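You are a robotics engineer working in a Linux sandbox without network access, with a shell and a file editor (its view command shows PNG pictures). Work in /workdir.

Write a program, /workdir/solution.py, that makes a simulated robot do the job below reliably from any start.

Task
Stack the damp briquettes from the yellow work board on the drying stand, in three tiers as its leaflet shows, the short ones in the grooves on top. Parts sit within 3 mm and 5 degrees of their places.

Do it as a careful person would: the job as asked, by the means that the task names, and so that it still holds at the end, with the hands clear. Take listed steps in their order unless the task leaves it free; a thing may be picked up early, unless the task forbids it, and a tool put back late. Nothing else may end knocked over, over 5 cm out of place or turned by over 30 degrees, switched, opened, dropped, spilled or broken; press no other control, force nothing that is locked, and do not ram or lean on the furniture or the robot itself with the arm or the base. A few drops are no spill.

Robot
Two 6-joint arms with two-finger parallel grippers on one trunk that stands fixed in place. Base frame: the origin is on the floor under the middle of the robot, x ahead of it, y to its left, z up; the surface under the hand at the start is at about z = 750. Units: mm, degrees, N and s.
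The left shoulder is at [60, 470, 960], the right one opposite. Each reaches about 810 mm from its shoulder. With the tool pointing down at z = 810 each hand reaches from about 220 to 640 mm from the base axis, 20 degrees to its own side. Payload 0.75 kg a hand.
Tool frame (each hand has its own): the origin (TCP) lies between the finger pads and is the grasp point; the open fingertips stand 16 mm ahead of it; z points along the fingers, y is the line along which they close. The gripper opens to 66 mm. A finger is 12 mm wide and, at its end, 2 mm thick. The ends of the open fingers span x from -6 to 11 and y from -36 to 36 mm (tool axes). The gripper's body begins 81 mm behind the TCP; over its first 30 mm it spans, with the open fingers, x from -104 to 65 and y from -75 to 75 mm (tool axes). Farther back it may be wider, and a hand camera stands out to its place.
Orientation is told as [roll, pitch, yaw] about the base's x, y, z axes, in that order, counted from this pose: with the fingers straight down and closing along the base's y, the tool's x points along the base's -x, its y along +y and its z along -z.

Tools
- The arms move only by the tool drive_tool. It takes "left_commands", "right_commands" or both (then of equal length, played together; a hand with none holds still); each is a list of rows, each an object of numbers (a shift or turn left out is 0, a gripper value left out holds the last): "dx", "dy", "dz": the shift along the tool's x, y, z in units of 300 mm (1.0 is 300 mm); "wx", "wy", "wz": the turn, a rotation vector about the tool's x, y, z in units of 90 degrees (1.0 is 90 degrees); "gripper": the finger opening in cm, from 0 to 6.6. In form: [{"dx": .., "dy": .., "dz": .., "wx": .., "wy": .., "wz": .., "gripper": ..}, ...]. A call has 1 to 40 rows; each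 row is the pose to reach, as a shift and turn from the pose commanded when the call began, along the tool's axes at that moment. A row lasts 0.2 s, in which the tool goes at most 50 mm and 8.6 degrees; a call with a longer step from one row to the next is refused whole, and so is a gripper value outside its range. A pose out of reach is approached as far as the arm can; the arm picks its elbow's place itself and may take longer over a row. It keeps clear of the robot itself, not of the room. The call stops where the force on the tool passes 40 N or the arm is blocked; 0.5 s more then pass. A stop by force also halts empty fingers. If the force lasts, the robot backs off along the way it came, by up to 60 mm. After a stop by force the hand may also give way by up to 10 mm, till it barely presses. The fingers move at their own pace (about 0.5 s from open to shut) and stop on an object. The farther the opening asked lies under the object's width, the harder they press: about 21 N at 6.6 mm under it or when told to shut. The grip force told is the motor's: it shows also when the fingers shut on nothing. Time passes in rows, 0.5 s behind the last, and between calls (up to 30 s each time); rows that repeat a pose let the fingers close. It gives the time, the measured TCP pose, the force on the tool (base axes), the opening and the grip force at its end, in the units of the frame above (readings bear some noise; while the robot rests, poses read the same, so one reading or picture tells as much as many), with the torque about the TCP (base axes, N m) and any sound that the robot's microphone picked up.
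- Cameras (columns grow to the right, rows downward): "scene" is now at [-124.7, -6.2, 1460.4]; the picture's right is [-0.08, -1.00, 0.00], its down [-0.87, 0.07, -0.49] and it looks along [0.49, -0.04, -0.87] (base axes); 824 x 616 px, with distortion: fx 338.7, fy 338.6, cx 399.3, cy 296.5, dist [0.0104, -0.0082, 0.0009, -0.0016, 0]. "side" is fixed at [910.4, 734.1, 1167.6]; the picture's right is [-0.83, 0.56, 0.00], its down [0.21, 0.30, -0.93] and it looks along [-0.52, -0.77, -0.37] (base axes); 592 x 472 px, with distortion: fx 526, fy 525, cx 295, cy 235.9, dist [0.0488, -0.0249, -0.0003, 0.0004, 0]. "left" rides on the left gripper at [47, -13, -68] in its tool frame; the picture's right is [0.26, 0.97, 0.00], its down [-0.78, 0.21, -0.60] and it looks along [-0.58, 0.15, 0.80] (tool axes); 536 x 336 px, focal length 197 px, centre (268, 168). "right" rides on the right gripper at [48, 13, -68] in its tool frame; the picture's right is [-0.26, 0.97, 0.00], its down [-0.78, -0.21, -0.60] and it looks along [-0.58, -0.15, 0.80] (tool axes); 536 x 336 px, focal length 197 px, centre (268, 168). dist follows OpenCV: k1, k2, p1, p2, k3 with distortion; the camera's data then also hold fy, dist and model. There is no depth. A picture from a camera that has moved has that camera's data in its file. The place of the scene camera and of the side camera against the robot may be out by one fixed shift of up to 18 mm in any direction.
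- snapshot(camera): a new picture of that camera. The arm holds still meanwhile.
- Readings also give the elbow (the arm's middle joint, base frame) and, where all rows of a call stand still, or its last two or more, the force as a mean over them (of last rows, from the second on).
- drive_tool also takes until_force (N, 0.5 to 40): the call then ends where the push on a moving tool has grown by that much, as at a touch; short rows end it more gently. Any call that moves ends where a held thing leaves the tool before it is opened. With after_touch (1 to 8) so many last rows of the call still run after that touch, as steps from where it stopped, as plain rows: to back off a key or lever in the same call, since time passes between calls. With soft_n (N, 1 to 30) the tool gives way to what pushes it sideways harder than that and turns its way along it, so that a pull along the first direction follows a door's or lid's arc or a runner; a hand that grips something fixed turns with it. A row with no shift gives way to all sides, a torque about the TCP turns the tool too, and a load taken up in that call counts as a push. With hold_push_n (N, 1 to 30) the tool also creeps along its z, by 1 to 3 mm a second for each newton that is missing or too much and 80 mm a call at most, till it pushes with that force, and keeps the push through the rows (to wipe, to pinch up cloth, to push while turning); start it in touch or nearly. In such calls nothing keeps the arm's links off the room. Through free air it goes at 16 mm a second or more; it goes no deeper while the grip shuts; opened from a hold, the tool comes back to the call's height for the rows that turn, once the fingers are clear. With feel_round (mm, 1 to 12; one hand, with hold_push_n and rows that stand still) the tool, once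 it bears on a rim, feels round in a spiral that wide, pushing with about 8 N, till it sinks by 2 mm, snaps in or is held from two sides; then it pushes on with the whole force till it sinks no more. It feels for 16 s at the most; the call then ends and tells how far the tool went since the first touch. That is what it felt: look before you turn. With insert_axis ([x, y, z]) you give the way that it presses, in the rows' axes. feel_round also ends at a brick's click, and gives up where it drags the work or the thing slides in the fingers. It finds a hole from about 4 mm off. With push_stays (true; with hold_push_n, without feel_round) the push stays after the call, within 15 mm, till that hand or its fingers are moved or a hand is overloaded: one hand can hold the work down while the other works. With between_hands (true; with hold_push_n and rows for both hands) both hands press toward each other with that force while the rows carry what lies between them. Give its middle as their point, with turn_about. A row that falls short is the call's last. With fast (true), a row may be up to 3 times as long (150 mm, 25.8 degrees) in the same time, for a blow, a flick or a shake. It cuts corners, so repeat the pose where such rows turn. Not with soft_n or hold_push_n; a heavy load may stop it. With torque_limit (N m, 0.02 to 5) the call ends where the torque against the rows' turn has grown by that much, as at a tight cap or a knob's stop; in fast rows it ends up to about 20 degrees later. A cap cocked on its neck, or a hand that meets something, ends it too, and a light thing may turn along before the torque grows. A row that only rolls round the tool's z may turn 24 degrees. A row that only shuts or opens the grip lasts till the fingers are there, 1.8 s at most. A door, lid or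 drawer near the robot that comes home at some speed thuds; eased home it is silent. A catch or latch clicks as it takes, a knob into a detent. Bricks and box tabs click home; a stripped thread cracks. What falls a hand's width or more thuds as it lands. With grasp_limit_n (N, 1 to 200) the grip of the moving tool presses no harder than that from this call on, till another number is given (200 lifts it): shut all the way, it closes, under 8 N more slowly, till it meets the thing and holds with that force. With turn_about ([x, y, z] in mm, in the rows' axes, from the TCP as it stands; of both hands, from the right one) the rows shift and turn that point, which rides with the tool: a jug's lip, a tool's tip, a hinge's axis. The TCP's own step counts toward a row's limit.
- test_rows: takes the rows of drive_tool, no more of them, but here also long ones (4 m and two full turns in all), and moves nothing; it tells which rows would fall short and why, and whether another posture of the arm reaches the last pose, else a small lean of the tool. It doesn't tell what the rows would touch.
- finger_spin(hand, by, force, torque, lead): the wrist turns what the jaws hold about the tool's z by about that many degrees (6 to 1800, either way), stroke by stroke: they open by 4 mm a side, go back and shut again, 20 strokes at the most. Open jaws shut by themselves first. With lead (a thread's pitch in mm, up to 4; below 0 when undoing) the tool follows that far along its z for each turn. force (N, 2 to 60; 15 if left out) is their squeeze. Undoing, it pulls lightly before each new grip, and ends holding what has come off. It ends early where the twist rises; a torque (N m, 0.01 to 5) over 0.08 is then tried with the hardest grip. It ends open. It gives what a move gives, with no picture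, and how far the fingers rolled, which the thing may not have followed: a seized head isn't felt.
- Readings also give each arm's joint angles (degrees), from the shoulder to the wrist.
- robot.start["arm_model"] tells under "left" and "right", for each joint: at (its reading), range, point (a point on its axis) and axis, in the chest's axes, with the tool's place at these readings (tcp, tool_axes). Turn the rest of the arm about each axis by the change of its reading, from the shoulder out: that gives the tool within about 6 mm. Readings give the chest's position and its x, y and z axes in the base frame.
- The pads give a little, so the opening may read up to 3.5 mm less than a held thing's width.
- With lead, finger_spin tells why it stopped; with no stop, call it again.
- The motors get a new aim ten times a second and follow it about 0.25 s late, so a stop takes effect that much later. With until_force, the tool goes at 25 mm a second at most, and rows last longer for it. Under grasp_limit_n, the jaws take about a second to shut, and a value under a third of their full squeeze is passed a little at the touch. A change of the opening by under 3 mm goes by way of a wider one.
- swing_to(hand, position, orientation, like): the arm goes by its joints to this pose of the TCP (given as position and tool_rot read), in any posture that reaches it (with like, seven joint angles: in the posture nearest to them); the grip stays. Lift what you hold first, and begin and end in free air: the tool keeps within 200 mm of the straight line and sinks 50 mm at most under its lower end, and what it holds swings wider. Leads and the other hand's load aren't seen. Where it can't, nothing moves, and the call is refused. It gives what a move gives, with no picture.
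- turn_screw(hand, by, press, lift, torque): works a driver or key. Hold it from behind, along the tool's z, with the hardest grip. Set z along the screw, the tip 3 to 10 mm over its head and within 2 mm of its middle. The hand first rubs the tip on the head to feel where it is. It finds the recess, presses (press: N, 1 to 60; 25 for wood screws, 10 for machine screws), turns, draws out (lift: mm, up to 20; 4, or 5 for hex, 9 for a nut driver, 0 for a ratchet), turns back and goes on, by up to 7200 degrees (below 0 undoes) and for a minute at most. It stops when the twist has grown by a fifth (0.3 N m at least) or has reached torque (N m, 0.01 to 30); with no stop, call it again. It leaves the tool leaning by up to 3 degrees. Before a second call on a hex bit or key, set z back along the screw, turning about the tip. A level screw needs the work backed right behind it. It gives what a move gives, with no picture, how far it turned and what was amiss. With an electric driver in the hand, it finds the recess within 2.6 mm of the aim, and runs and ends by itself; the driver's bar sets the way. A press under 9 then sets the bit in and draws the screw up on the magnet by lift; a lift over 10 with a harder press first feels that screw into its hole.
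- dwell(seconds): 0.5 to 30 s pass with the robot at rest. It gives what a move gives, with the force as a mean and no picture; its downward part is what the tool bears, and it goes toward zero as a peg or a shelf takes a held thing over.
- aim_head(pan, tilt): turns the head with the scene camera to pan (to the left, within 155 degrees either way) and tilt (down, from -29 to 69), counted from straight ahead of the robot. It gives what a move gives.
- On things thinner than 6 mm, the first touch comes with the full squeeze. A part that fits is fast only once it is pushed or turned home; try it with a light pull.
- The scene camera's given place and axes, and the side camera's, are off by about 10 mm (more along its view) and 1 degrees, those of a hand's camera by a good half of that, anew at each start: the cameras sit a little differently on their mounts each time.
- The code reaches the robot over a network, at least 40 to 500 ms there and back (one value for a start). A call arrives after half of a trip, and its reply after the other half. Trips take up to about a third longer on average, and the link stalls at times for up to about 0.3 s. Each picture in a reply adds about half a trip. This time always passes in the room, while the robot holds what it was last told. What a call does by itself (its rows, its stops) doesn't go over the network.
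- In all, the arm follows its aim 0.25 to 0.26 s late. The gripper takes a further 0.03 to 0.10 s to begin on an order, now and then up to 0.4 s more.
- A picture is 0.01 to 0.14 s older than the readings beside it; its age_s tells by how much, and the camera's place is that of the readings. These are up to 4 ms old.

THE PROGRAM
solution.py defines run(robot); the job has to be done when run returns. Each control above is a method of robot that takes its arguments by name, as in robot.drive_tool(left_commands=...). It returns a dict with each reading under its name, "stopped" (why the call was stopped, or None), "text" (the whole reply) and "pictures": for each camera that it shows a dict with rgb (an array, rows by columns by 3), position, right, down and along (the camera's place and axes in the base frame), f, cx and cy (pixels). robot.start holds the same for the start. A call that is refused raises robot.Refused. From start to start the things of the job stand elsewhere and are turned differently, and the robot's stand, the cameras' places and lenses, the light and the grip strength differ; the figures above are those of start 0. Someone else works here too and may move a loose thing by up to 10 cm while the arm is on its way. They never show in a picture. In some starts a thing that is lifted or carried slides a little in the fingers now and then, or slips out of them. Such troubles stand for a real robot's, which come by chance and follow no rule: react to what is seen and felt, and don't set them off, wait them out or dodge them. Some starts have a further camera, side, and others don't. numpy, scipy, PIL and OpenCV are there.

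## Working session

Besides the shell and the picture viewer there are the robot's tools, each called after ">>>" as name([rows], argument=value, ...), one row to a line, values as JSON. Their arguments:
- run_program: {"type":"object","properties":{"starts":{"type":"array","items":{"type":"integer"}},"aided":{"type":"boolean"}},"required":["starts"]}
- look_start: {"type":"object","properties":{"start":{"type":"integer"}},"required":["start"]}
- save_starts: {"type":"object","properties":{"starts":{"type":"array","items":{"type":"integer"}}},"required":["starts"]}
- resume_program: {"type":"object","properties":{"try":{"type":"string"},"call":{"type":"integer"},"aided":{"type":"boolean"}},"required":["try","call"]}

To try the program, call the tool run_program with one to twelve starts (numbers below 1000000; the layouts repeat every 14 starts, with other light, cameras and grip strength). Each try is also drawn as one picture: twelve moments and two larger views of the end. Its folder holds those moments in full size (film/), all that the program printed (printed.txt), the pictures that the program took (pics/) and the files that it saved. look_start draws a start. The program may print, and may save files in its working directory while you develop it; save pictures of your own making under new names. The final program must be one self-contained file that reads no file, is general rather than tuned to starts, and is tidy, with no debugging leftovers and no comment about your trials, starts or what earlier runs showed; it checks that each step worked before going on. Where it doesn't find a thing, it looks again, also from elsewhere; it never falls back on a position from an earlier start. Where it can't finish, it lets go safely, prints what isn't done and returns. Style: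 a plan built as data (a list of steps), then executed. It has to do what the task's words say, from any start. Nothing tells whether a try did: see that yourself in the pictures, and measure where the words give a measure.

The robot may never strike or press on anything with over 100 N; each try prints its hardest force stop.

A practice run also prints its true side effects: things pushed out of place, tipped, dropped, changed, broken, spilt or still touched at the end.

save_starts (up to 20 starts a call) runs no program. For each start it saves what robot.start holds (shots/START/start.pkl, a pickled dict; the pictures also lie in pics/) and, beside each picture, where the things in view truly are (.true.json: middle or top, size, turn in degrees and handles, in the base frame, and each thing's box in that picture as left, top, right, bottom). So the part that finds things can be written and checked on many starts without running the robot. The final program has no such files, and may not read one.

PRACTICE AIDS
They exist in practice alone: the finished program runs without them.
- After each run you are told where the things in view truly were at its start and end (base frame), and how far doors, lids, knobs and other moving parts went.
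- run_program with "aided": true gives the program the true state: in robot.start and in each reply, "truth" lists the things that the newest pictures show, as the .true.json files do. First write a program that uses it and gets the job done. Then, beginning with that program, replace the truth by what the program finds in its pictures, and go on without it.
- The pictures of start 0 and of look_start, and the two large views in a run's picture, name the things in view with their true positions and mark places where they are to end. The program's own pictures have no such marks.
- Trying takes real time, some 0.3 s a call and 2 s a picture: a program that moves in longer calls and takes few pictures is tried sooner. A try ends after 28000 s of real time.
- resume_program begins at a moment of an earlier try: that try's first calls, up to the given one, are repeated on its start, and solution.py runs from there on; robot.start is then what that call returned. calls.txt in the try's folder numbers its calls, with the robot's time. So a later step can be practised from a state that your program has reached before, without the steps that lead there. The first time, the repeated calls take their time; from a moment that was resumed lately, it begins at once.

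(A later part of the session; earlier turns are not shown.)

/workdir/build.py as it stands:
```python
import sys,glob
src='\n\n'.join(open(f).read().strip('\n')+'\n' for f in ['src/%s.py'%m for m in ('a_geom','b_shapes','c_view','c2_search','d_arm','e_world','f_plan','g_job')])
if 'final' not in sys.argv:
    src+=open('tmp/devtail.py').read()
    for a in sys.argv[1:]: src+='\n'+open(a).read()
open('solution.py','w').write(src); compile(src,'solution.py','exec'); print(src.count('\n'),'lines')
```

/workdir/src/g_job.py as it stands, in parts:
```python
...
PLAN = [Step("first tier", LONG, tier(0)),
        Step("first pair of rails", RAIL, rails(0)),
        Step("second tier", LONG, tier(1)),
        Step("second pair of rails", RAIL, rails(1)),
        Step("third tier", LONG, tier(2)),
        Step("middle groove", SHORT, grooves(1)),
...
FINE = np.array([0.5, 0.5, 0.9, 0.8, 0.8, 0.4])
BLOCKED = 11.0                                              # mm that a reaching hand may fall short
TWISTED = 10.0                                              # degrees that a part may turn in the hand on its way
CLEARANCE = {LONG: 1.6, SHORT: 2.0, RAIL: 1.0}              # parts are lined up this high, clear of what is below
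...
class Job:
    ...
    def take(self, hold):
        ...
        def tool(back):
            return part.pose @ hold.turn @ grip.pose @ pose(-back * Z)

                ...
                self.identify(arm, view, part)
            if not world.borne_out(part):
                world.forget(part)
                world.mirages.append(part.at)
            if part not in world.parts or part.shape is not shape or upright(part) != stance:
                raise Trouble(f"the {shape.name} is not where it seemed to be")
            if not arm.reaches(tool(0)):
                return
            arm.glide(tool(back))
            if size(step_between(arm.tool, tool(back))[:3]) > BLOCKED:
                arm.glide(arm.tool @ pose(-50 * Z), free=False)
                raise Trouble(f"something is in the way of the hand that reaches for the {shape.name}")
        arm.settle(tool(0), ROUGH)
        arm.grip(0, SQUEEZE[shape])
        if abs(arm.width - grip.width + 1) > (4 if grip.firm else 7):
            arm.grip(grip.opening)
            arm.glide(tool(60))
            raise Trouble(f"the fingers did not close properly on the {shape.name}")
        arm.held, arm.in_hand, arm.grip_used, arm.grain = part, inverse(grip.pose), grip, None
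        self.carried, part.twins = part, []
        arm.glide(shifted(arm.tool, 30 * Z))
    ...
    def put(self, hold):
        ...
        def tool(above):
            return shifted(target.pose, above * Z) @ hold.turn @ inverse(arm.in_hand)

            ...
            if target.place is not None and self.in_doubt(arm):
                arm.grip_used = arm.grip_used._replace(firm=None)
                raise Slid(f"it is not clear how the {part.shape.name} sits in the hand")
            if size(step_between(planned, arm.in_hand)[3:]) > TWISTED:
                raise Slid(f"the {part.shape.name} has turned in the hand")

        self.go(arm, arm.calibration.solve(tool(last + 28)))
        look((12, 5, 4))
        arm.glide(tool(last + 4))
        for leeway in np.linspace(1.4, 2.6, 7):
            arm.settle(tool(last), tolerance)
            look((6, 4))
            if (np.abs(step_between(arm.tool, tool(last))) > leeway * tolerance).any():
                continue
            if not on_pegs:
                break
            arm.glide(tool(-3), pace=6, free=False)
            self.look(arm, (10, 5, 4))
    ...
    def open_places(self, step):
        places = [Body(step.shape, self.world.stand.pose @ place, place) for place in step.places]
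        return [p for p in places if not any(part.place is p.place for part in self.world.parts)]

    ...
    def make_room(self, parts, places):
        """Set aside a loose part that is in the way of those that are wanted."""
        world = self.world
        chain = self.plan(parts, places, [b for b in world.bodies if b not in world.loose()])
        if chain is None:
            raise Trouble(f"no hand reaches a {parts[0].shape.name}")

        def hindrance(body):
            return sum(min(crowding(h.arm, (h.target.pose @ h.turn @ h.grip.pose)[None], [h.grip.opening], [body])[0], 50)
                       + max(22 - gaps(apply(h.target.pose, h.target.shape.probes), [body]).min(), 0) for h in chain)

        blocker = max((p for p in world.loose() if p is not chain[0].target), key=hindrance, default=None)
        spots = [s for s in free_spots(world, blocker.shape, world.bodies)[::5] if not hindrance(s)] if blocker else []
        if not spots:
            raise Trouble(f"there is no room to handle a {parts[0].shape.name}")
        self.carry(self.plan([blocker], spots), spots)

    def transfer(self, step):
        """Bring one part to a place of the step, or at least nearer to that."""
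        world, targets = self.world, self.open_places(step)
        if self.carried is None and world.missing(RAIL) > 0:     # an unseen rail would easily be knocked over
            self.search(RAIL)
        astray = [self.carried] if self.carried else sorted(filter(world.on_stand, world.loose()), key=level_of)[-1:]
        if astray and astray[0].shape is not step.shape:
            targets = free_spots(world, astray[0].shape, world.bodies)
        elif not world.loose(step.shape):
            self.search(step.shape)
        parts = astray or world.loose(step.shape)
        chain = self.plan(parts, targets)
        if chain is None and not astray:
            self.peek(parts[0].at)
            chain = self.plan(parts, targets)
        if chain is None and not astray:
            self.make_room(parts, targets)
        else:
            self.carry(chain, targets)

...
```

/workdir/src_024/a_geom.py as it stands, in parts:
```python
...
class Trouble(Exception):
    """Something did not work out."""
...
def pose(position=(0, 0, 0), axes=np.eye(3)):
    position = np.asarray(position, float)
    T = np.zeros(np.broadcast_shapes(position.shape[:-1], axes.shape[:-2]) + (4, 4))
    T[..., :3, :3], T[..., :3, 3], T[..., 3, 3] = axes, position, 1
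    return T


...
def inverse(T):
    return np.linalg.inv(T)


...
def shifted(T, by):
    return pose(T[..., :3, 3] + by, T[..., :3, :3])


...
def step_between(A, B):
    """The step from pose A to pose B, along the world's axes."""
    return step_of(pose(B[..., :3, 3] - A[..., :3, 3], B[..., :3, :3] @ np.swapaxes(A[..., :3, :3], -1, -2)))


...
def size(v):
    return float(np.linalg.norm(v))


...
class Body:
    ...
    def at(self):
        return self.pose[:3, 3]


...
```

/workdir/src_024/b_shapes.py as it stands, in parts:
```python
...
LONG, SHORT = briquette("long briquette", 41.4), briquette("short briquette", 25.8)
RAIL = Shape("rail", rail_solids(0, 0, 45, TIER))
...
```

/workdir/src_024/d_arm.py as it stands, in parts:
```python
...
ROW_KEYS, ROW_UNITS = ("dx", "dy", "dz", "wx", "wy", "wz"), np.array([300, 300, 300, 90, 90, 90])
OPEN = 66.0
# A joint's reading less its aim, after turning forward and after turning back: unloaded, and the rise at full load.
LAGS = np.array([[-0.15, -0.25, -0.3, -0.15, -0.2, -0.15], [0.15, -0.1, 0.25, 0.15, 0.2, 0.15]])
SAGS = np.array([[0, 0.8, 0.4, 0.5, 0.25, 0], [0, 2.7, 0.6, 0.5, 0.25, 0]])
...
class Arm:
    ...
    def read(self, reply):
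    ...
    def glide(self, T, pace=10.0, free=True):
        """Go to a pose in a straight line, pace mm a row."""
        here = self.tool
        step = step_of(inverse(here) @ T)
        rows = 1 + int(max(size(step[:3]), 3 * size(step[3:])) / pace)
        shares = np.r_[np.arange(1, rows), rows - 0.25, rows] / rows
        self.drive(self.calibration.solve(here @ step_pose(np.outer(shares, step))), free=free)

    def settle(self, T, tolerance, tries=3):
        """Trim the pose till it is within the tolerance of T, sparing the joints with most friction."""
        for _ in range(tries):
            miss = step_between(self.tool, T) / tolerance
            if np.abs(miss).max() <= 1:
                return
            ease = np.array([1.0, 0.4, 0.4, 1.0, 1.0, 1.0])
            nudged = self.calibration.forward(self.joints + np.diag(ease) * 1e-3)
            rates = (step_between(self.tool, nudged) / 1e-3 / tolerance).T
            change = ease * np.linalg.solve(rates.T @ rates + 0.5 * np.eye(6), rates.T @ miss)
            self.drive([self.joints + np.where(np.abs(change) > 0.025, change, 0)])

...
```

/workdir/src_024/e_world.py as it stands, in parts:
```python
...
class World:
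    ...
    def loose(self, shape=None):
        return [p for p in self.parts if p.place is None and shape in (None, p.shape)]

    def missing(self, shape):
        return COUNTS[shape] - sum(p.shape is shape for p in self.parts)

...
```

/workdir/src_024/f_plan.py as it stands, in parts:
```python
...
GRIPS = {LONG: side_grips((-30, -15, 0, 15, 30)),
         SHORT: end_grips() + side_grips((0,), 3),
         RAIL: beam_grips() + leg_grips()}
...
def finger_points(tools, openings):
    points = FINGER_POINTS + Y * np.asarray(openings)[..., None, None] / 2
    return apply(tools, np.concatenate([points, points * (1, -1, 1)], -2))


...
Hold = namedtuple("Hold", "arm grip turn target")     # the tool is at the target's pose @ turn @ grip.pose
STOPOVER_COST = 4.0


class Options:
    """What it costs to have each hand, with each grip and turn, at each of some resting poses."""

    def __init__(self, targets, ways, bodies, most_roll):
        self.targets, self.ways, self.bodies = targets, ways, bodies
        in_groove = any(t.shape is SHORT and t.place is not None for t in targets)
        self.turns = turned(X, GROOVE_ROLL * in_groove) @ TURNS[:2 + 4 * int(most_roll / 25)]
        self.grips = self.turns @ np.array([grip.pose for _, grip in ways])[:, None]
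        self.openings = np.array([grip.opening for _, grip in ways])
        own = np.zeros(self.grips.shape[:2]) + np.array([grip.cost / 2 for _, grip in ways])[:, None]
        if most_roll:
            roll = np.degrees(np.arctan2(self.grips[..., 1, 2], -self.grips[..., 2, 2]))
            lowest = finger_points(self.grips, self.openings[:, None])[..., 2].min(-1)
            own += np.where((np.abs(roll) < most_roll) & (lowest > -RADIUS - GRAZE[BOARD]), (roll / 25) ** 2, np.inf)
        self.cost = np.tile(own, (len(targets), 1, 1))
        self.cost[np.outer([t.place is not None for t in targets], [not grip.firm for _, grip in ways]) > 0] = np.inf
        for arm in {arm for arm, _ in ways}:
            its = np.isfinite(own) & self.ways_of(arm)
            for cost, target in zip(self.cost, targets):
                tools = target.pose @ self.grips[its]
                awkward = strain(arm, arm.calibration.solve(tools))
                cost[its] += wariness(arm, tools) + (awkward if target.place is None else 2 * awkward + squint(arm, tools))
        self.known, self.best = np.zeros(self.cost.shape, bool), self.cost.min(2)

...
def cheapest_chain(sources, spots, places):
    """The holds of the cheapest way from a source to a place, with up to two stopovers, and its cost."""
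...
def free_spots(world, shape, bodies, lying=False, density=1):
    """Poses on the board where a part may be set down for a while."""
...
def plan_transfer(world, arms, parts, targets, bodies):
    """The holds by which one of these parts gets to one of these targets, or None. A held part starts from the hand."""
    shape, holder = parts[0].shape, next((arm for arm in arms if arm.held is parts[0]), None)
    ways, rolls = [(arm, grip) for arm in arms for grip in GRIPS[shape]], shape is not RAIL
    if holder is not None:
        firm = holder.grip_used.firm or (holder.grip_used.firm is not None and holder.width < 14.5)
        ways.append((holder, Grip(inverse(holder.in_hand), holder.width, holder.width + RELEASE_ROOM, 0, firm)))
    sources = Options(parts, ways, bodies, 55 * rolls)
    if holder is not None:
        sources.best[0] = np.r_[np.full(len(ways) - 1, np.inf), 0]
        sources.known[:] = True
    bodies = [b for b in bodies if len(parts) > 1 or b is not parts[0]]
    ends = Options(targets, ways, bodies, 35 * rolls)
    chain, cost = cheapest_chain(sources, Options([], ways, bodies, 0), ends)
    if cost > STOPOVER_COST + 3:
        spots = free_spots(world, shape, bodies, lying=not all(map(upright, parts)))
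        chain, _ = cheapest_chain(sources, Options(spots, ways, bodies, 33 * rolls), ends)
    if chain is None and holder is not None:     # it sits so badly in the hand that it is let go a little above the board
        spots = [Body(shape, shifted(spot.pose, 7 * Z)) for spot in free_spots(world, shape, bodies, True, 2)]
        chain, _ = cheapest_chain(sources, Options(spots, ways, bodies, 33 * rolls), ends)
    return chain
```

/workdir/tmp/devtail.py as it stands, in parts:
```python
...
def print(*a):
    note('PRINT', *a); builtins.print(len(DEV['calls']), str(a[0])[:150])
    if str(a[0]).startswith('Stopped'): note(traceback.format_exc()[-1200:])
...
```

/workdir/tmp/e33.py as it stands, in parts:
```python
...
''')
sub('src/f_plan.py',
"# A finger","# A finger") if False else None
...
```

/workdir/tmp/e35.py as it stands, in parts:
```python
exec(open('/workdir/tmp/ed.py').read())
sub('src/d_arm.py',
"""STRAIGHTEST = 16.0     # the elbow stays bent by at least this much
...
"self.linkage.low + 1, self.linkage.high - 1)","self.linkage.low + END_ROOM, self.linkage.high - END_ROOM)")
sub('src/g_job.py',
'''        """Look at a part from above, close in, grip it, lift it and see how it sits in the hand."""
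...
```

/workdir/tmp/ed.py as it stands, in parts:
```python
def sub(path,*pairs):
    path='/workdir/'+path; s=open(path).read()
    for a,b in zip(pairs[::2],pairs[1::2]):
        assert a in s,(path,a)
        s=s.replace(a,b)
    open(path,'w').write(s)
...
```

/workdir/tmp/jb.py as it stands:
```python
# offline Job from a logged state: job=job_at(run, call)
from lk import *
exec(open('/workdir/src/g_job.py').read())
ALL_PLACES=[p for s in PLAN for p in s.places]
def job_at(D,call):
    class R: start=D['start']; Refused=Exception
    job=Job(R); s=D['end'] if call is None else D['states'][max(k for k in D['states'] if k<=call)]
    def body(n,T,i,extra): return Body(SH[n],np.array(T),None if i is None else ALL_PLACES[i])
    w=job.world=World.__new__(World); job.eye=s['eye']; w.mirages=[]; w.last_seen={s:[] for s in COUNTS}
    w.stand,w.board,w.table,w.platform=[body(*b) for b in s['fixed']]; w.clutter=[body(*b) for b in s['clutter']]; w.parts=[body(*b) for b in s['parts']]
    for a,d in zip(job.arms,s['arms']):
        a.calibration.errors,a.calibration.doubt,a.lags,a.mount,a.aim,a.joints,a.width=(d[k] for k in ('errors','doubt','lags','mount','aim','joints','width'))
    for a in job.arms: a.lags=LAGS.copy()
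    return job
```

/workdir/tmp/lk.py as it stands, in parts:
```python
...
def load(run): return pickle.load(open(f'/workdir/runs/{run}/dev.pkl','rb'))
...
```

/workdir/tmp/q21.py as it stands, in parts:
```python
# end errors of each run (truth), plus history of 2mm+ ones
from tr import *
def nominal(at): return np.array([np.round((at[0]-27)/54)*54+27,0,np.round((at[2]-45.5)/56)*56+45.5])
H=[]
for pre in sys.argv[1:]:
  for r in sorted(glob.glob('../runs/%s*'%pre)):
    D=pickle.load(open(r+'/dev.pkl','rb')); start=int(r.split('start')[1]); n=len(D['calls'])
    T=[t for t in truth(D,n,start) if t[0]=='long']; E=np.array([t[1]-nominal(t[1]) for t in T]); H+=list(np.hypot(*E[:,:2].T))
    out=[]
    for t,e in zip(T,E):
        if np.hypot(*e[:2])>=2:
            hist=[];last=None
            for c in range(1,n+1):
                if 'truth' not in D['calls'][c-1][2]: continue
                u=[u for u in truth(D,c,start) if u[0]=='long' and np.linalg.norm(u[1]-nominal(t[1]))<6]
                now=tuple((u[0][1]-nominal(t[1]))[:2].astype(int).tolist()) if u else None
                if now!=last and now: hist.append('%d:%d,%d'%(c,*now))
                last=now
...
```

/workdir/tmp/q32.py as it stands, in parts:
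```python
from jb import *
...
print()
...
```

```bash
cd /workdir; cat > tmp/e36.py <<'EOF'
exec(open('/workdir/tmp/ed.py').read())
sub('src/d_arm.py',
"""OPEN = 66.0
""","""OPEN = 66.0
BLOCKED = 11.0     # mm that a hand may fall short in free air
""",
"""    def settle(self, T, tolerance, tries=3):
""",'''    def close_in(self, T):
        """Glide to a pose near other things. If one of them holds the hand up, draw back and give up."""
        start = self.tool
        self.glide(T)
        if size(step_between(self.tool, T)[:3]) > BLOCKED:
            self.glide(start @ pose(-15 * Z), free=False)
            raise Trouble(f"something is in the way of the {self.name} hand")

    def settle(self, T, tolerance, tries=3):
''')
sub('src/g_job.py',
"""BLOCKED = 11.0                                              # mm that a reaching hand may fall short
""","",
"""            arm.glide(tool(back))
            if size(step_between(arm.tool, tool(back))[:3]) > BLOCKED:
                arm.glide(arm.tool @ pose(-50 * Z), free=False)
                raise Trouble(f"something is in the way of the hand that reaches for the {shape.name}")
""","""            arm.close_in(tool(back))
""",
"""        arm.glide(tool(last + 4))
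        for leeway""","""        arm.close_in(tool(last + 4))
        for leeway""",
"""        world, targets = self.world, self.open_places(step)
        if self.carried is None and world.missing(RAIL) > 0: ""","""        world = self.world
        if self.carried is None and world.missing(RAIL) > 0: """,
"""        if astray and astray[0].shape is not step.shape:
""","""        others = [part for part in world.loose() if part not in astray]
        targets = [place for place in self.open_places(step) if all(size(part.at - place.at) > 30 for part in others)]
        if astray and (astray[0].shape is not step.shape or not targets):
""")
sub('src/f_plan.py',
"def __init__(self, targets, ways, bodies, most_roll):","def __init__(self, targets, ways, bodies, most_roll, raised=0):",
"lowest = finger_points(self.grips, self.openings[:, None])[..., 2].min(-1)","lowest = finger_points(self.grips, self.openings[:, None])[..., 2].min(-1) + raised",
"""shifted(spot.pose, 7 * Z)) for spot in free_spots(world, shape, bodies, True, 2)]
        chain, _ = cheapest_chain(sources, Options(spots, ways, bodies, 33 * rolls), ends)""",
"""shifted(spot.pose, LET_FALL * Z)) for spot in free_spots(world, shape, bodies, True, 2)]
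        chain, _ = cheapest_chain(sources, Options(spots, ways, bodies, 33 * rolls, LET_FALL), ends)""",
"""STOPOVER_COST = 4.0
""","""STOPOVER_COST = 4.0
LET_FALL = 7.0                                        # mm; for a part that sits too badly in the hand to be set down
""",
"""    if chain is None and holder is not None:     # it sits so badly in the hand that it is let go a little above the board
""","""    if chain is None and holder is not None:
""")
EOF
python3 tmp/e36.py
for r in 024_start323 024_start333 024_start324 024_start326; do echo == $r; awk '/TAKE (left|right) short/{f=1} f' runs/$r/log.txt | grep "TAKE\|PUT\|inhand\|grain\|PRINT" | cut -c1-130 | sed 's/ axis.*//' | awk '{k=$3; if (k=="inhand") {s=$4" "$10" "$11" "$12; if (s!=p) print "      ",$1,s; p=s} else print}' | head -75; done
```

```text
== 024_start323
484 905 TAKE right short 367 -182 777 hd -1  z 0.00 0.21 -0.98 grip 0.0 2.5 6.7 q 38 36 103 19 34 -64
       493 87/54 3.5 -0.2 5.4
493 923 PUT right short 380 122 940 hd 0 place z -0.00 0.54 -0.84 grip -0.2 2.3 6.0 q 56 57 35 22 61 140
509 953 TAKE right short 347 -281 767 hd 73  z 0.20 -0.06 -0.98 grip 0.0 2.5 6.7 q 38 29 120 -22 26 76
       519 79/38 3.8 0.0 6.0
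       521 63/30 3.8 -0.0 6.0
521 972 PUT right short 380 68 940 hd 0 place z -0.00 0.54 -0.84 grip -0.0 2.5 6.7 q 52 46 56 26 54 132
       523 36/23 3.8 0.0 6.0
523 978 PRINT outer grooves: it is not clear how the short briquette sits in the hand
523 978 PUT right short 440 -162 777 hd 121  z 0.18 0.11 -0.98 grip 0.0 2.5 6.7 q 39 43 89 -2 35 11
       526 74/50 3.1 -0.2 5.6
535 1002 TAKE right short 450 -157 777 hd -59  z -0.18 -0.11 -0.98 grip 0.0 5.0 5.1 q 37 59 59 3 74 6
       545 70/53 2.5 -0.1 6.5
545 1021 PUT right short 380 68 940 hd 0 place z -0.00 0.45 -0.89 grip -0.1 3.8 5.8 q 54 49 48 19 62 138
548 1029    grain moved
       548 37/27 2.5 -0.1 6.5
548 1029 PRINT outer grooves: it is not clear how the short briquette sits in the hand
548 1029 PUT right short 440 -162 777 hd 120  z -0.18 -0.11 -0.98 grip -0.1 3.8 5.8 q 38 57 64 3 72 7
       551 77/56 1.1 -0.1 8.5
561 1055 TAKE right short 439 -163 777 hd -60  z -0.18 -0.11 -0.98 grip 0.0 5.0 5.1 q 37 57 64 3 72 7
       571 74/58 3.9 -0.1 7.2
571 1073 PUT right short 380 68 940 hd 0 place z -0.00 0.45 -0.89 grip -0.1 5.3 6.3 q 54 49 48 19 62 138
587 1100 TAKE right short 578 -180 776 hd -1  z 0.00 0.00 -1.00 grip 0.0 3.8 6.0 q 28 70 35 2 74 -60
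       597 85/54 3.8 -0.1 4.1
597 1121 PUT right short 327 -122 777 hd 60  z 0.00 0.00 -1.00 grip -0.0 3.8 4.1 q 52 42 92 1 46 82
600 1129    grain moved
       600 90/52 4.1 -0.1 6.5
609 1144 TAKE left short 327 -123 776 hd -120  z 0.43 -0.26 -0.87 grip 0.0 3.8 6.0 q -73 74 33 26 53 -56
       619 69/51 3.8 -0.0 5.9
619 1164 PUT left short 379 176 940 hd 0 place z -0.00 0.26 -0.97 grip -0.0 3.8 5.9 q -50 38 65 11 90 38
621 1170    grain moved
       621 70/30 3.8 -0.0 5.9
621 1170 PRINT outer grooves: it is not clear how the short briquette sits in the hand
621 1170 PUT left short 549 286 776 hd 60  z -0.00 -0.00 -1.00 grip -0.0 3.8 5.9 q -23 58 59 1 63 6
       623 83/54 3.9 -0.1 7.7
632 1191 TAKE left short 550 285 777 hd -119  z 0.18 -0.10 -0.98 grip 0.0 2.5 6.7 q -22 52 73 -2 44 8
       642 76/54 2.6 -0.0 5.9
642 1208 PUT left short 379 176 940 hd 0 place z -0.00 0.05 -1.00 grip -0.0 1.3 6.3 q -46 31 74 3 78 43
644 1212    grain moved
       644 82/39 2.6 -0.0 5.9
644 1212 PRINT outer grooves: it is not clear how the short briquette sits in the hand
644 1212 PUT left short 549 204 776 hd 60  z 0.18 -0.10 -0.98 grip -0.0 1.3 6.3 q -30 58 62 1 50 -1
       646 84/55 2.6 -0.1 8.1
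655 1232 TAKE left short 550 205 776 hd -119  z 0.18 -0.10 -0.98 grip 0.0 2.5 6.7 q -30 58 62 1 50 -2
       665 80/54 4.9 -0.0 6.8
665 1250 PUT left short 379 176 940 hd 0 place z -0.00 0.05 -1.00 grip -0.0 3.4 7.7 q -46 32 73 3 79 42
675 1269 PRINT All briquettes are stacked.
== 024_start333
415 668 TAKE right short 528 -143 776 hd -2  z 0.25 -0.31 -0.92 grip 1.3 -2.0 9.5 q 45 68 42 -27 73 50
       424 74/43 2.8 -0.1 9.3
424 688 PUT right short 389 -42 777 hd 30  z 0.12 0.30 -0.95 grip 0.4 -1.9 9.5 q 52 50 78 8 35 14
426 692    grain moved
       426 75/52 2.6 -0.1 9.2
437 708 TAKE right long  696 -73 767 hd -14  z 0.77 0.17 -0.61 grip -36.5 0.0 11.9 q 41 77 39 -59 26 109
       450 95/21 -17.8 -0.1 34.6
450 734 PUT right long  465 120 776 hd 89  z 0.01 0.71 -0.71 grip -37.0 0.1 11.9 q 47 74 40 46 42 -75
       453 100/18 -17.3 -0.2 34.4
       458 100/19 -17.1 -0.2 34.4
464 761 TAKE left long  466 119 775 hd 89  z 0.00 0.00 -1.00 grip 3.8 0.0 5.0 q -42 60 57 -0 64 48
       474 85/68 2.8 0.1 3.6
474 776 PUT left long  332 135 916 hd -0 place z 0.02 -0.00 -1.00 grip 2.8 -0.1 3.6 q -52 29 82 0 69 -52
       476 85/59 2.5 0.1 3.6
       479 88/60 2.6 0.1 3.5
485 795 TAKE left short 329 -123 776 hd 5  z 0.05 -0.50 -0.87 grip 0.0 3.8 6.0 q -63 67 47 -17 40 31
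       495 67/42 3.8 0.0 6.0
       497 73/37 3.8 0.0 6.0
497 815 PUT left short 332 162 940 hd -0 place z 0.00 0.26 -0.97 grip 0.0 3.8 6.0 q -54 32 74 8 87 34
       499 48/29 3.8 0.0 6.0
499 819 PRINT middle groove: it is not clear how the short briquette sits in the hand
499 819 PUT left short 503 242 776 hd 59  z -0.00 -0.00 -1.00 grip 0.0 3.8 6.0 q -28 53 71 -0 58 2
       501 79/56 4.4 -0.1 6.6
510 837 TAKE left short 503 242 777 hd -120  z 0.18 -0.11 -0.98 grip 0.0 2.5 6.7 q -28 46 84 -1 39 2
       519 85/52 3.7 -0.4 8.2
519 851 PUT left short 332 162 940 hd -0 place z -0.00 0.05 -1.00 grip -0.4 1.9 8.8 q -51 25 82 2 76 38
531 870 TAKE right short 264 -215 767 hd 86  z -0.21 0.01 -0.98 grip 0.0 2.5 6.7 q 48 34 111 11 44 -141
       541 86/29 3.8 -0.0 6.0
       543 0/0 3.8 -0.0 6.0
543 889 PUT right short 332 108 940 hd -0 place z 0.00 0.54 -0.84 grip -0.0 2.5 6.7 q 62 50 49 17 53 142
       546 67/25 3.8 -0.0 6.0
546 899 PRINT outer grooves: it is not clear how the short briquette sits in the hand
546 899 PUT right short 276 -81 777 hd 29  z -0.10 0.18 -0.98 grip -0.0 2.5 6.7 q 58 42 92 15 42 -77
       549 86/35 3.8 -0.0 6.0
       552 88/43 4.6 -0.2 6.7
558 924 TAKE left short 276 -81 776 hd 30  z 0.12 -0.17 -0.98 grip 0.0 2.5 6.7 q -70 65 47 3 57 -13
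       568 78/54 3.0 0.0 5.9
568 941 PUT left short 332 108 940 hd -0 place z 0.00 0.05 -1.00 grip 0.1 1.7 6.4 q -55 33 70 1 79 34
589 966 TAKE right short 389 -42 776 hd 26  z -0.08 0.19 -0.98 grip 0.0 5.0 5.1 q 50 56 65 11 54 104
       599 82/51 4.2 -0.0 6.6
599 985 PUT right short 276 -81 777 hd 29  z 0.10 -0.18 -0.98 grip -0.0 5.5 5.6 q 68 49 79 -13 60 -49
612 1009 TAKE left short 275 -81 775 hd 29  z 0.13 -0.17 -0.98 grip 0.0 2.5 6.7 q -71 65 48 4 57 -12
       622 88/59 3.8 0.1 7.0
622 1026 PUT left short 333 216 940 hd -0 place z 0.00 0.05 -1.00 grip 0.1 2.2 7.7 q -46 18 92 2 72 43
633 1046 PRINT All briquettes are stacked.
== 024_start324
423 752 TAKE right short 270 -250 776 hd -84  z -0.20 -0.08 -0.98 grip 0.0 5.0 5.1 q 47 31 113 7 46 36
       432 92/53 4.0 -0.2 7.1
432 767 PUT right short 350 52 940 hd -1 place z 0.01 0.45 -0.89 grip -0.2 5.3 6.1 q 59 43 58 16 56 144
435 773    grain moved
       435 59/19 4.0 -0.2 7.1
435 773 PRINT middle groove: it is not clear how the short briquette sits in the hand
435 773 PUT right short 482 8 776 hd -1  z 0.01 0.31 -0.95 grip -0.2 5.3 6.1 q 48 71 35 14 60 -47
       438 93/60 2.7 -0.2 11.1
452 805 TAKE left short 483 8 776 hd -3  z -0.01 -0.31 -0.95 grip 0.0 5.0 5.1 q -45 65 48 -15 55 53
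       462 82/56 4.0 -0.0 6.0
462 823 PUT left short 350 52 940 hd -1 place z -0.00 -0.05 -1.00 grip -0.0 5.1 5.1 q -58 37 64 -1 76 32
477 845 TAKE right short 559 -243 777 hd -3  z -0.01 -0.21 -0.98 grip 0.0 5.0 5.1 q 31 64 49 -10 73 -52
       487 89/53 3.9 -0.1 6.6
487 865 PUT right short 349 -2 940 hd -1 place z 0.00 0.05 -1.00 grip -0.1 5.1 5.6 q 61 49 43 2 84 -28
502 889 TAKE right short 325 -354 767 hd -69  z 0.18 -0.47 -0.87 grip 0.8 0.0 6.2 q 47 33 121 -39 46 148
       511 79/48 4.3 -0.1 5.0
511 905 PUT right short 519 7 776 hd 59  z 0.26 0.42 -0.87 grip 1.2 0.1 6.5 q 47 66 49 11 35 -19
523 930 TAKE left short 519 7 776 hd 57  z 0.26 -0.17 -0.95 grip 0.0 5.0 5.1 q -48 67 43 6 52 -21
       533 80/55 3.5 -0.1 6.9
533 948 PUT left short 351 106 940 hd -1 place z -0.00 -0.05 -1.00 grip -0.1 4.9 6.0 q -54 28 77 -2 71 36
543 967 PRINT All briquettes are stacked.
== 024_start326
452 753 TAKE right short 615 -242 776 hd -2  z 0.25 -0.21 -0.94 grip 1.3 2.0 9.5 q 29 71 35 -21 68 31
       462 80/46 1.5 -0.3 8.2
462 775 PUT right short 516 -143 777 hd 60  z 0.31 0.13 -0.94 grip -0.7 2.0 8.0 q 38 54 69 -9 39 -23
473 792 TAKE right long  746 -182 767 hd -59  z 0.75 0.21 -0.63 grip 0.2 3.0 17.2 q 25 80 32 -23 20 103
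       483 89/73 4.9 0.2 17.6
483 820 PUT right long  366 -143 777 hd 150  z -0.10 0.26 -0.96 grip 1.0 3.0 18.0 q 41 42 90 19 47 -128
       486 63/60 5.1 0.2 17.6
       489 67/67 5.1 0.4 16.8
       493 64/69 5.2 0.4 17.0
499 854 TAKE left long  365 -142 777 hd 150  z 0.45 -0.26 -0.86 grip 20.8 0.0 2.4 q -71 75 31 26 50 131
       511 76/67 18.5 0.0 11.2
511 878 PUT left long  479 304 776 hd 150  z -0.43 0.25 -0.87 grip 21.6 -0.0 0.5 q -24 70 43 3 95 10
       515 95/65 18.8 0.0 11.2
       519 95/62 19.0 0.0 11.2
525 917 TAKE left long  478 304 777 hd -30  z 0.01 -0.01 -1.00 grip 3.8 0.0 5.0 q -22 45 86 -0 47 13
       534 93/85 3.2 0.0 4.1
534 931 PUT left long  420 141 917 hd 0 place z 0.02 -0.00 -1.00 grip 3.1 -0.1 4.2 q -43 39 66 1 72 -39
       536 88/70 3.1 -0.0 4.1
       539 90/71 3.1 -0.0 4.2
545 948 TAKE right short 405 -242 777 hd -1  z 0.01 0.21 -0.98 grip 0.0 2.5 6.7 q 29 39 98 15 40 -77
       554 89/53 3.8 -0.0 5.9
554 963 PUT right short 420 60 940 hd 0 place z 0.00 0.54 -0.84 grip 0.0 2.4 6.6 q 50 55 40 22 62 129
576 994 TAKE right short 512 -243 777 hd -2  z -0.00 -0.21 -0.98 grip 0.0 5.0 5.1 q 31 61 56 -12 72 -57
       586 87/55 4.3 -0.0 5.2
586 1010 PUT right short 420 6 940 hd 0 place z 0.00 0.45 -0.89 grip -0.0 5.3 4.2 q 47 48 51 18 64 127
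598 1033 TAKE right short 522 -148 776 hd 60  z 0.18 -0.10 -0.98 grip 0.0 2.5 6.7 q 39 64 50 -14 64 70
       610 85/55 4.6 -0.1 6.0
610 1055 PUT right short 366 -143 777 hd 150  z 0.16 0.27 -0.95 grip -0.1 3.2 6.9 q 45 39 101 9 25 152
622 1078 TAKE left short 360 -154 776 hd -30  z 0.61 -0.35 -0.71 grip -0.8 0.0 6.2 q -73 77 34 45 40 -65
       632 82/22 3.8 0.0 5.0
       634 85/20 3.8 -0.0 5.0
634 1104 PUT left short 590 184 776 hd 91  z 0.01 -0.71 -0.71 grip -0.8 0.0 6.2 q -16 68 53 -53 56 107
       637 77/22 3.8 0.0 5.0
       641 86/21 3.8 0.0 5.0
647 1128 TAKE left short 590 185 776 hd -90  z 0.31 0.01 -0.95 grip 0.0 5.0 5.1 q -32 63 53 13 48 -34
       657 79/53 2.8 0.1 6.3
657 1145 PUT left short 420 114 940 hd 0 place z -0.00 -0.05 -1.00 grip 0.1 4.1 5.6 q -45 41 58 -2 77 50
660 1151    grain moved
       660 77/39 2.8 0.1 6.3
660 1151 PRINT outer grooves: it is not clear how the short briquette sits in the hand
660 1151 PUT left short 367 304 777 hd 60  z -0.18 0.10 -0.98 grip 0.1 4.1 5.6 q -29 38 100 0 51 5
       662 78/58 4.3 0.2 8.5
670 1167 TAKE left short 366 304 777 hd -121  z -0.16 0.13 -0.98 grip 0.0 5.0 5.1 q -30 38 100 2 52 4
       679 76/55 4.2 0.1 7.3
679 1182 PUT left short 420 114 940 hd 0 place z 0.00 -0.05 -1.00 grip 0.2 5.6 6.3 q -45 41 58 -2 77 50
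689 1199 PRINT All briquettes are stacked.
```

```bash
cd /workdir; grep -n "class Grain" -A45 src/c2_search.py
```

```text
85:class Grain:
86-    """The mottled surface of a held briquette. It stays put in the hand's pictures unless the briquette slides."""
87-
88-    REACH = 14
89-
90-    def __init__(self, view, part, fingers):
91-        patch, low = view.outline(part.shape, part.pose)
92-        mask = cv2.erode(patch, np.ones((15, 15), np.uint8)).astype(np.float32)
93-        mask = window(mask, -low, view.rgb.shape)
94-        for body in fingers:
95-            blank(view, mask, body, grow=6)
96-        self.low, self.mask = low, window(mask, low, patch.shape)
97-        self.pattern = window(self.of(view), low, patch.shape)
98-
99-    @staticmethod
100-    def of(view):
101-        light = np.log(view.rgb.sum(-1) + 30)
102-        return (cv2.GaussianBlur(light, (0, 0), 1) - cv2.GaussianBlur(light, (0, 0), 3)).clip(-0.04, 0.04)
103-
104-    def has_moved(self, view):
105-        area = window(self.of(view), self.low - self.REACH, np.add(self.mask.shape, 2 * self.REACH))
106-        match = np.nan_to_num(cv2.matchTemplate(area, self.pattern, cv2.TM_CCORR_NORMED, mask=self.mask))
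107-        return size(np.subtract(cv2.minMaxLoc(match)[3], self.REACH)) > 2.5
```

```bash
cd /workdir; python3 build.py tmp/hook_side.py && python3 -c "import ast;ast.parse(open('solution.py').read())" && rm -rf src_025 && cp -r src src_025; diff -r src_024 src | grep '^>' | cut -c1-140; cd tmp; OMP_NUM_THREADS=1 python3 q32.py | tail -3; python3 q21.py 024 | tail -14
```

```text
1984 lines
> BLOCKED = 11.0     # mm that a hand may fall short in free air
> 
>     def close_in(self, T):
>         """Glide to a pose near other things. If one of them holds the hand up, draw back and give up."""
>         start = self.tool
>         self.glide(T)
>         if size(step_between(self.tool, T)[:3]) > BLOCKED:
>             self.glide(start @ pose(-15 * Z), free=False)
>             raise Trouble(f"something is in the way of the {self.name} hand")
> LET_FALL = 7.0                                        # mm; for a part that sits too badly in the hand to be set down
>     def __init__(self, targets, ways, bodies, most_roll, raised=0):
>             lowest = finger_points(self.grips, self.openings[:, None])[..., 2].min(-1) + raised
>     if chain is None and holder is not None:
>         spots = [Body(shape, shifted(spot.pose, LET_FALL * Z)) for spot in free_spots(world, shape, bodies, True, 2)]
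>         chain, _ = cheapest_chain(sources, Options(spots, ways, bodies, 33 * rolls, LET_FALL), ends)
>             arm.close_in(tool(back))
>         arm.close_in(tool(last + 4))
>         world = self.world
>         others = [part for part in world.loose() if part not in astray]
>         targets = [place for place in self.open_places(step) if all(size(part.at - place.at) > 30 for part in others)]
>         if astray and (astray[0].shape is not step.shape or not targets):
10 0 4 right [ 0.6  0.4 -0.7] 42 True [ 36.9  78.   32.3  -2.6  28.1 113.6] 2.2s
15 0 4 right [ 0.6  0.4 -0.7] 42 True [ 36.6  79.4  29.5  -1.9  29.5 112.7] 2.7s
20 0 4 right [ 0.7  0.4 -0.7] 42 True [ 37.8  78.7  33.7 -13.2  21.4 -57.5] 2.7s
324 12 max 2.0 
     [ 81.  157.5] 320:0,-1 322:0,0 323:1,0 497:2,0
325 12 max 46.1 
     [-459.   101.5] 
326 12 max 1.4
327 12 max 1.4
328 12 max 1.4
329 12 max 2.0 
     [-81.  157.5] 333:0,1 335:0,2 336:1,1 337:-1,1 339:1,1 340:0,2
330 12 max 1.4
331 12 max 1.4
332 12 max 1.4
333 12 max 1.4
(array([ 0. ,  1. ,  1.4,  2. , 46.1]), array([41, 72, 27,  3,  1]))
```

```bash
cd /workdir/tmp; cat > q35.py <<'EOF'
from jb import *
import time
np.set_printoptions(precision=1,suppress=True,linewidth=200)
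D=load('024_start325')
job=job_at(D,476); w=job.world; arm=job.arms[0]
print([(p.shape.name,p.at) for p in w.loose()])
part=[p for p in w.loose() if p.at[2]>1000][0]
arm.held=job.carried=part; arm.in_hand=inverse(arm.tool)@part.pose; arm.grip_used=GRIPS[LONG][0]; print(arm.in_hand,arm.width)
def carry(chain,targets):
    print('targets',[t.at for t in targets][:3], None if chain is None else [(h.arm.name,h.target.at,h.target.place is not None) for h in chain])
job.carry=carry
t=time.time(); job.transfer(PLAN[4]); print(time.time()-t)
job=job_at(D,453); job.carry=carry; job.transfer(PLAN[4])
EOF
OMP_NUM_THREADS=1 python3 q35.py
```

```text
[('long briquette', array([ 239.4,  631.7, 1076.6])), ('long briquette', array([303.9, 203.2, 916.4])), ('short briquette', array([ 276.9, -239.9,  767.3])), ('short briquette', array([ 406.2, -125.8,  776.3]))]
[[-1.  -0.  -0.   0.7]
 [-0.   1.  -0.  -0.2]
 [ 0.  -0.  -1.  -4.3]
 [ 0.   0.   0.   1. ]] 31.0
targets [array([307.1, 149.9, 916.5])] [('left', array([ 239.4,  631.7, 1076.6]), False), ('left', array([528.9, 325.3, 783.5]), False), ('left', array([528.9, 325.3, 783.5]), False), ('left', array([307.1, 149.9, 916.5]), True)]
24.404146194458008
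targets [array([307.1, 149.9, 916.5])] [('left', array([306.5, 152.6, 916.6]), False), ('left', array([307.1, 149.9, 916.5]), True)]
```

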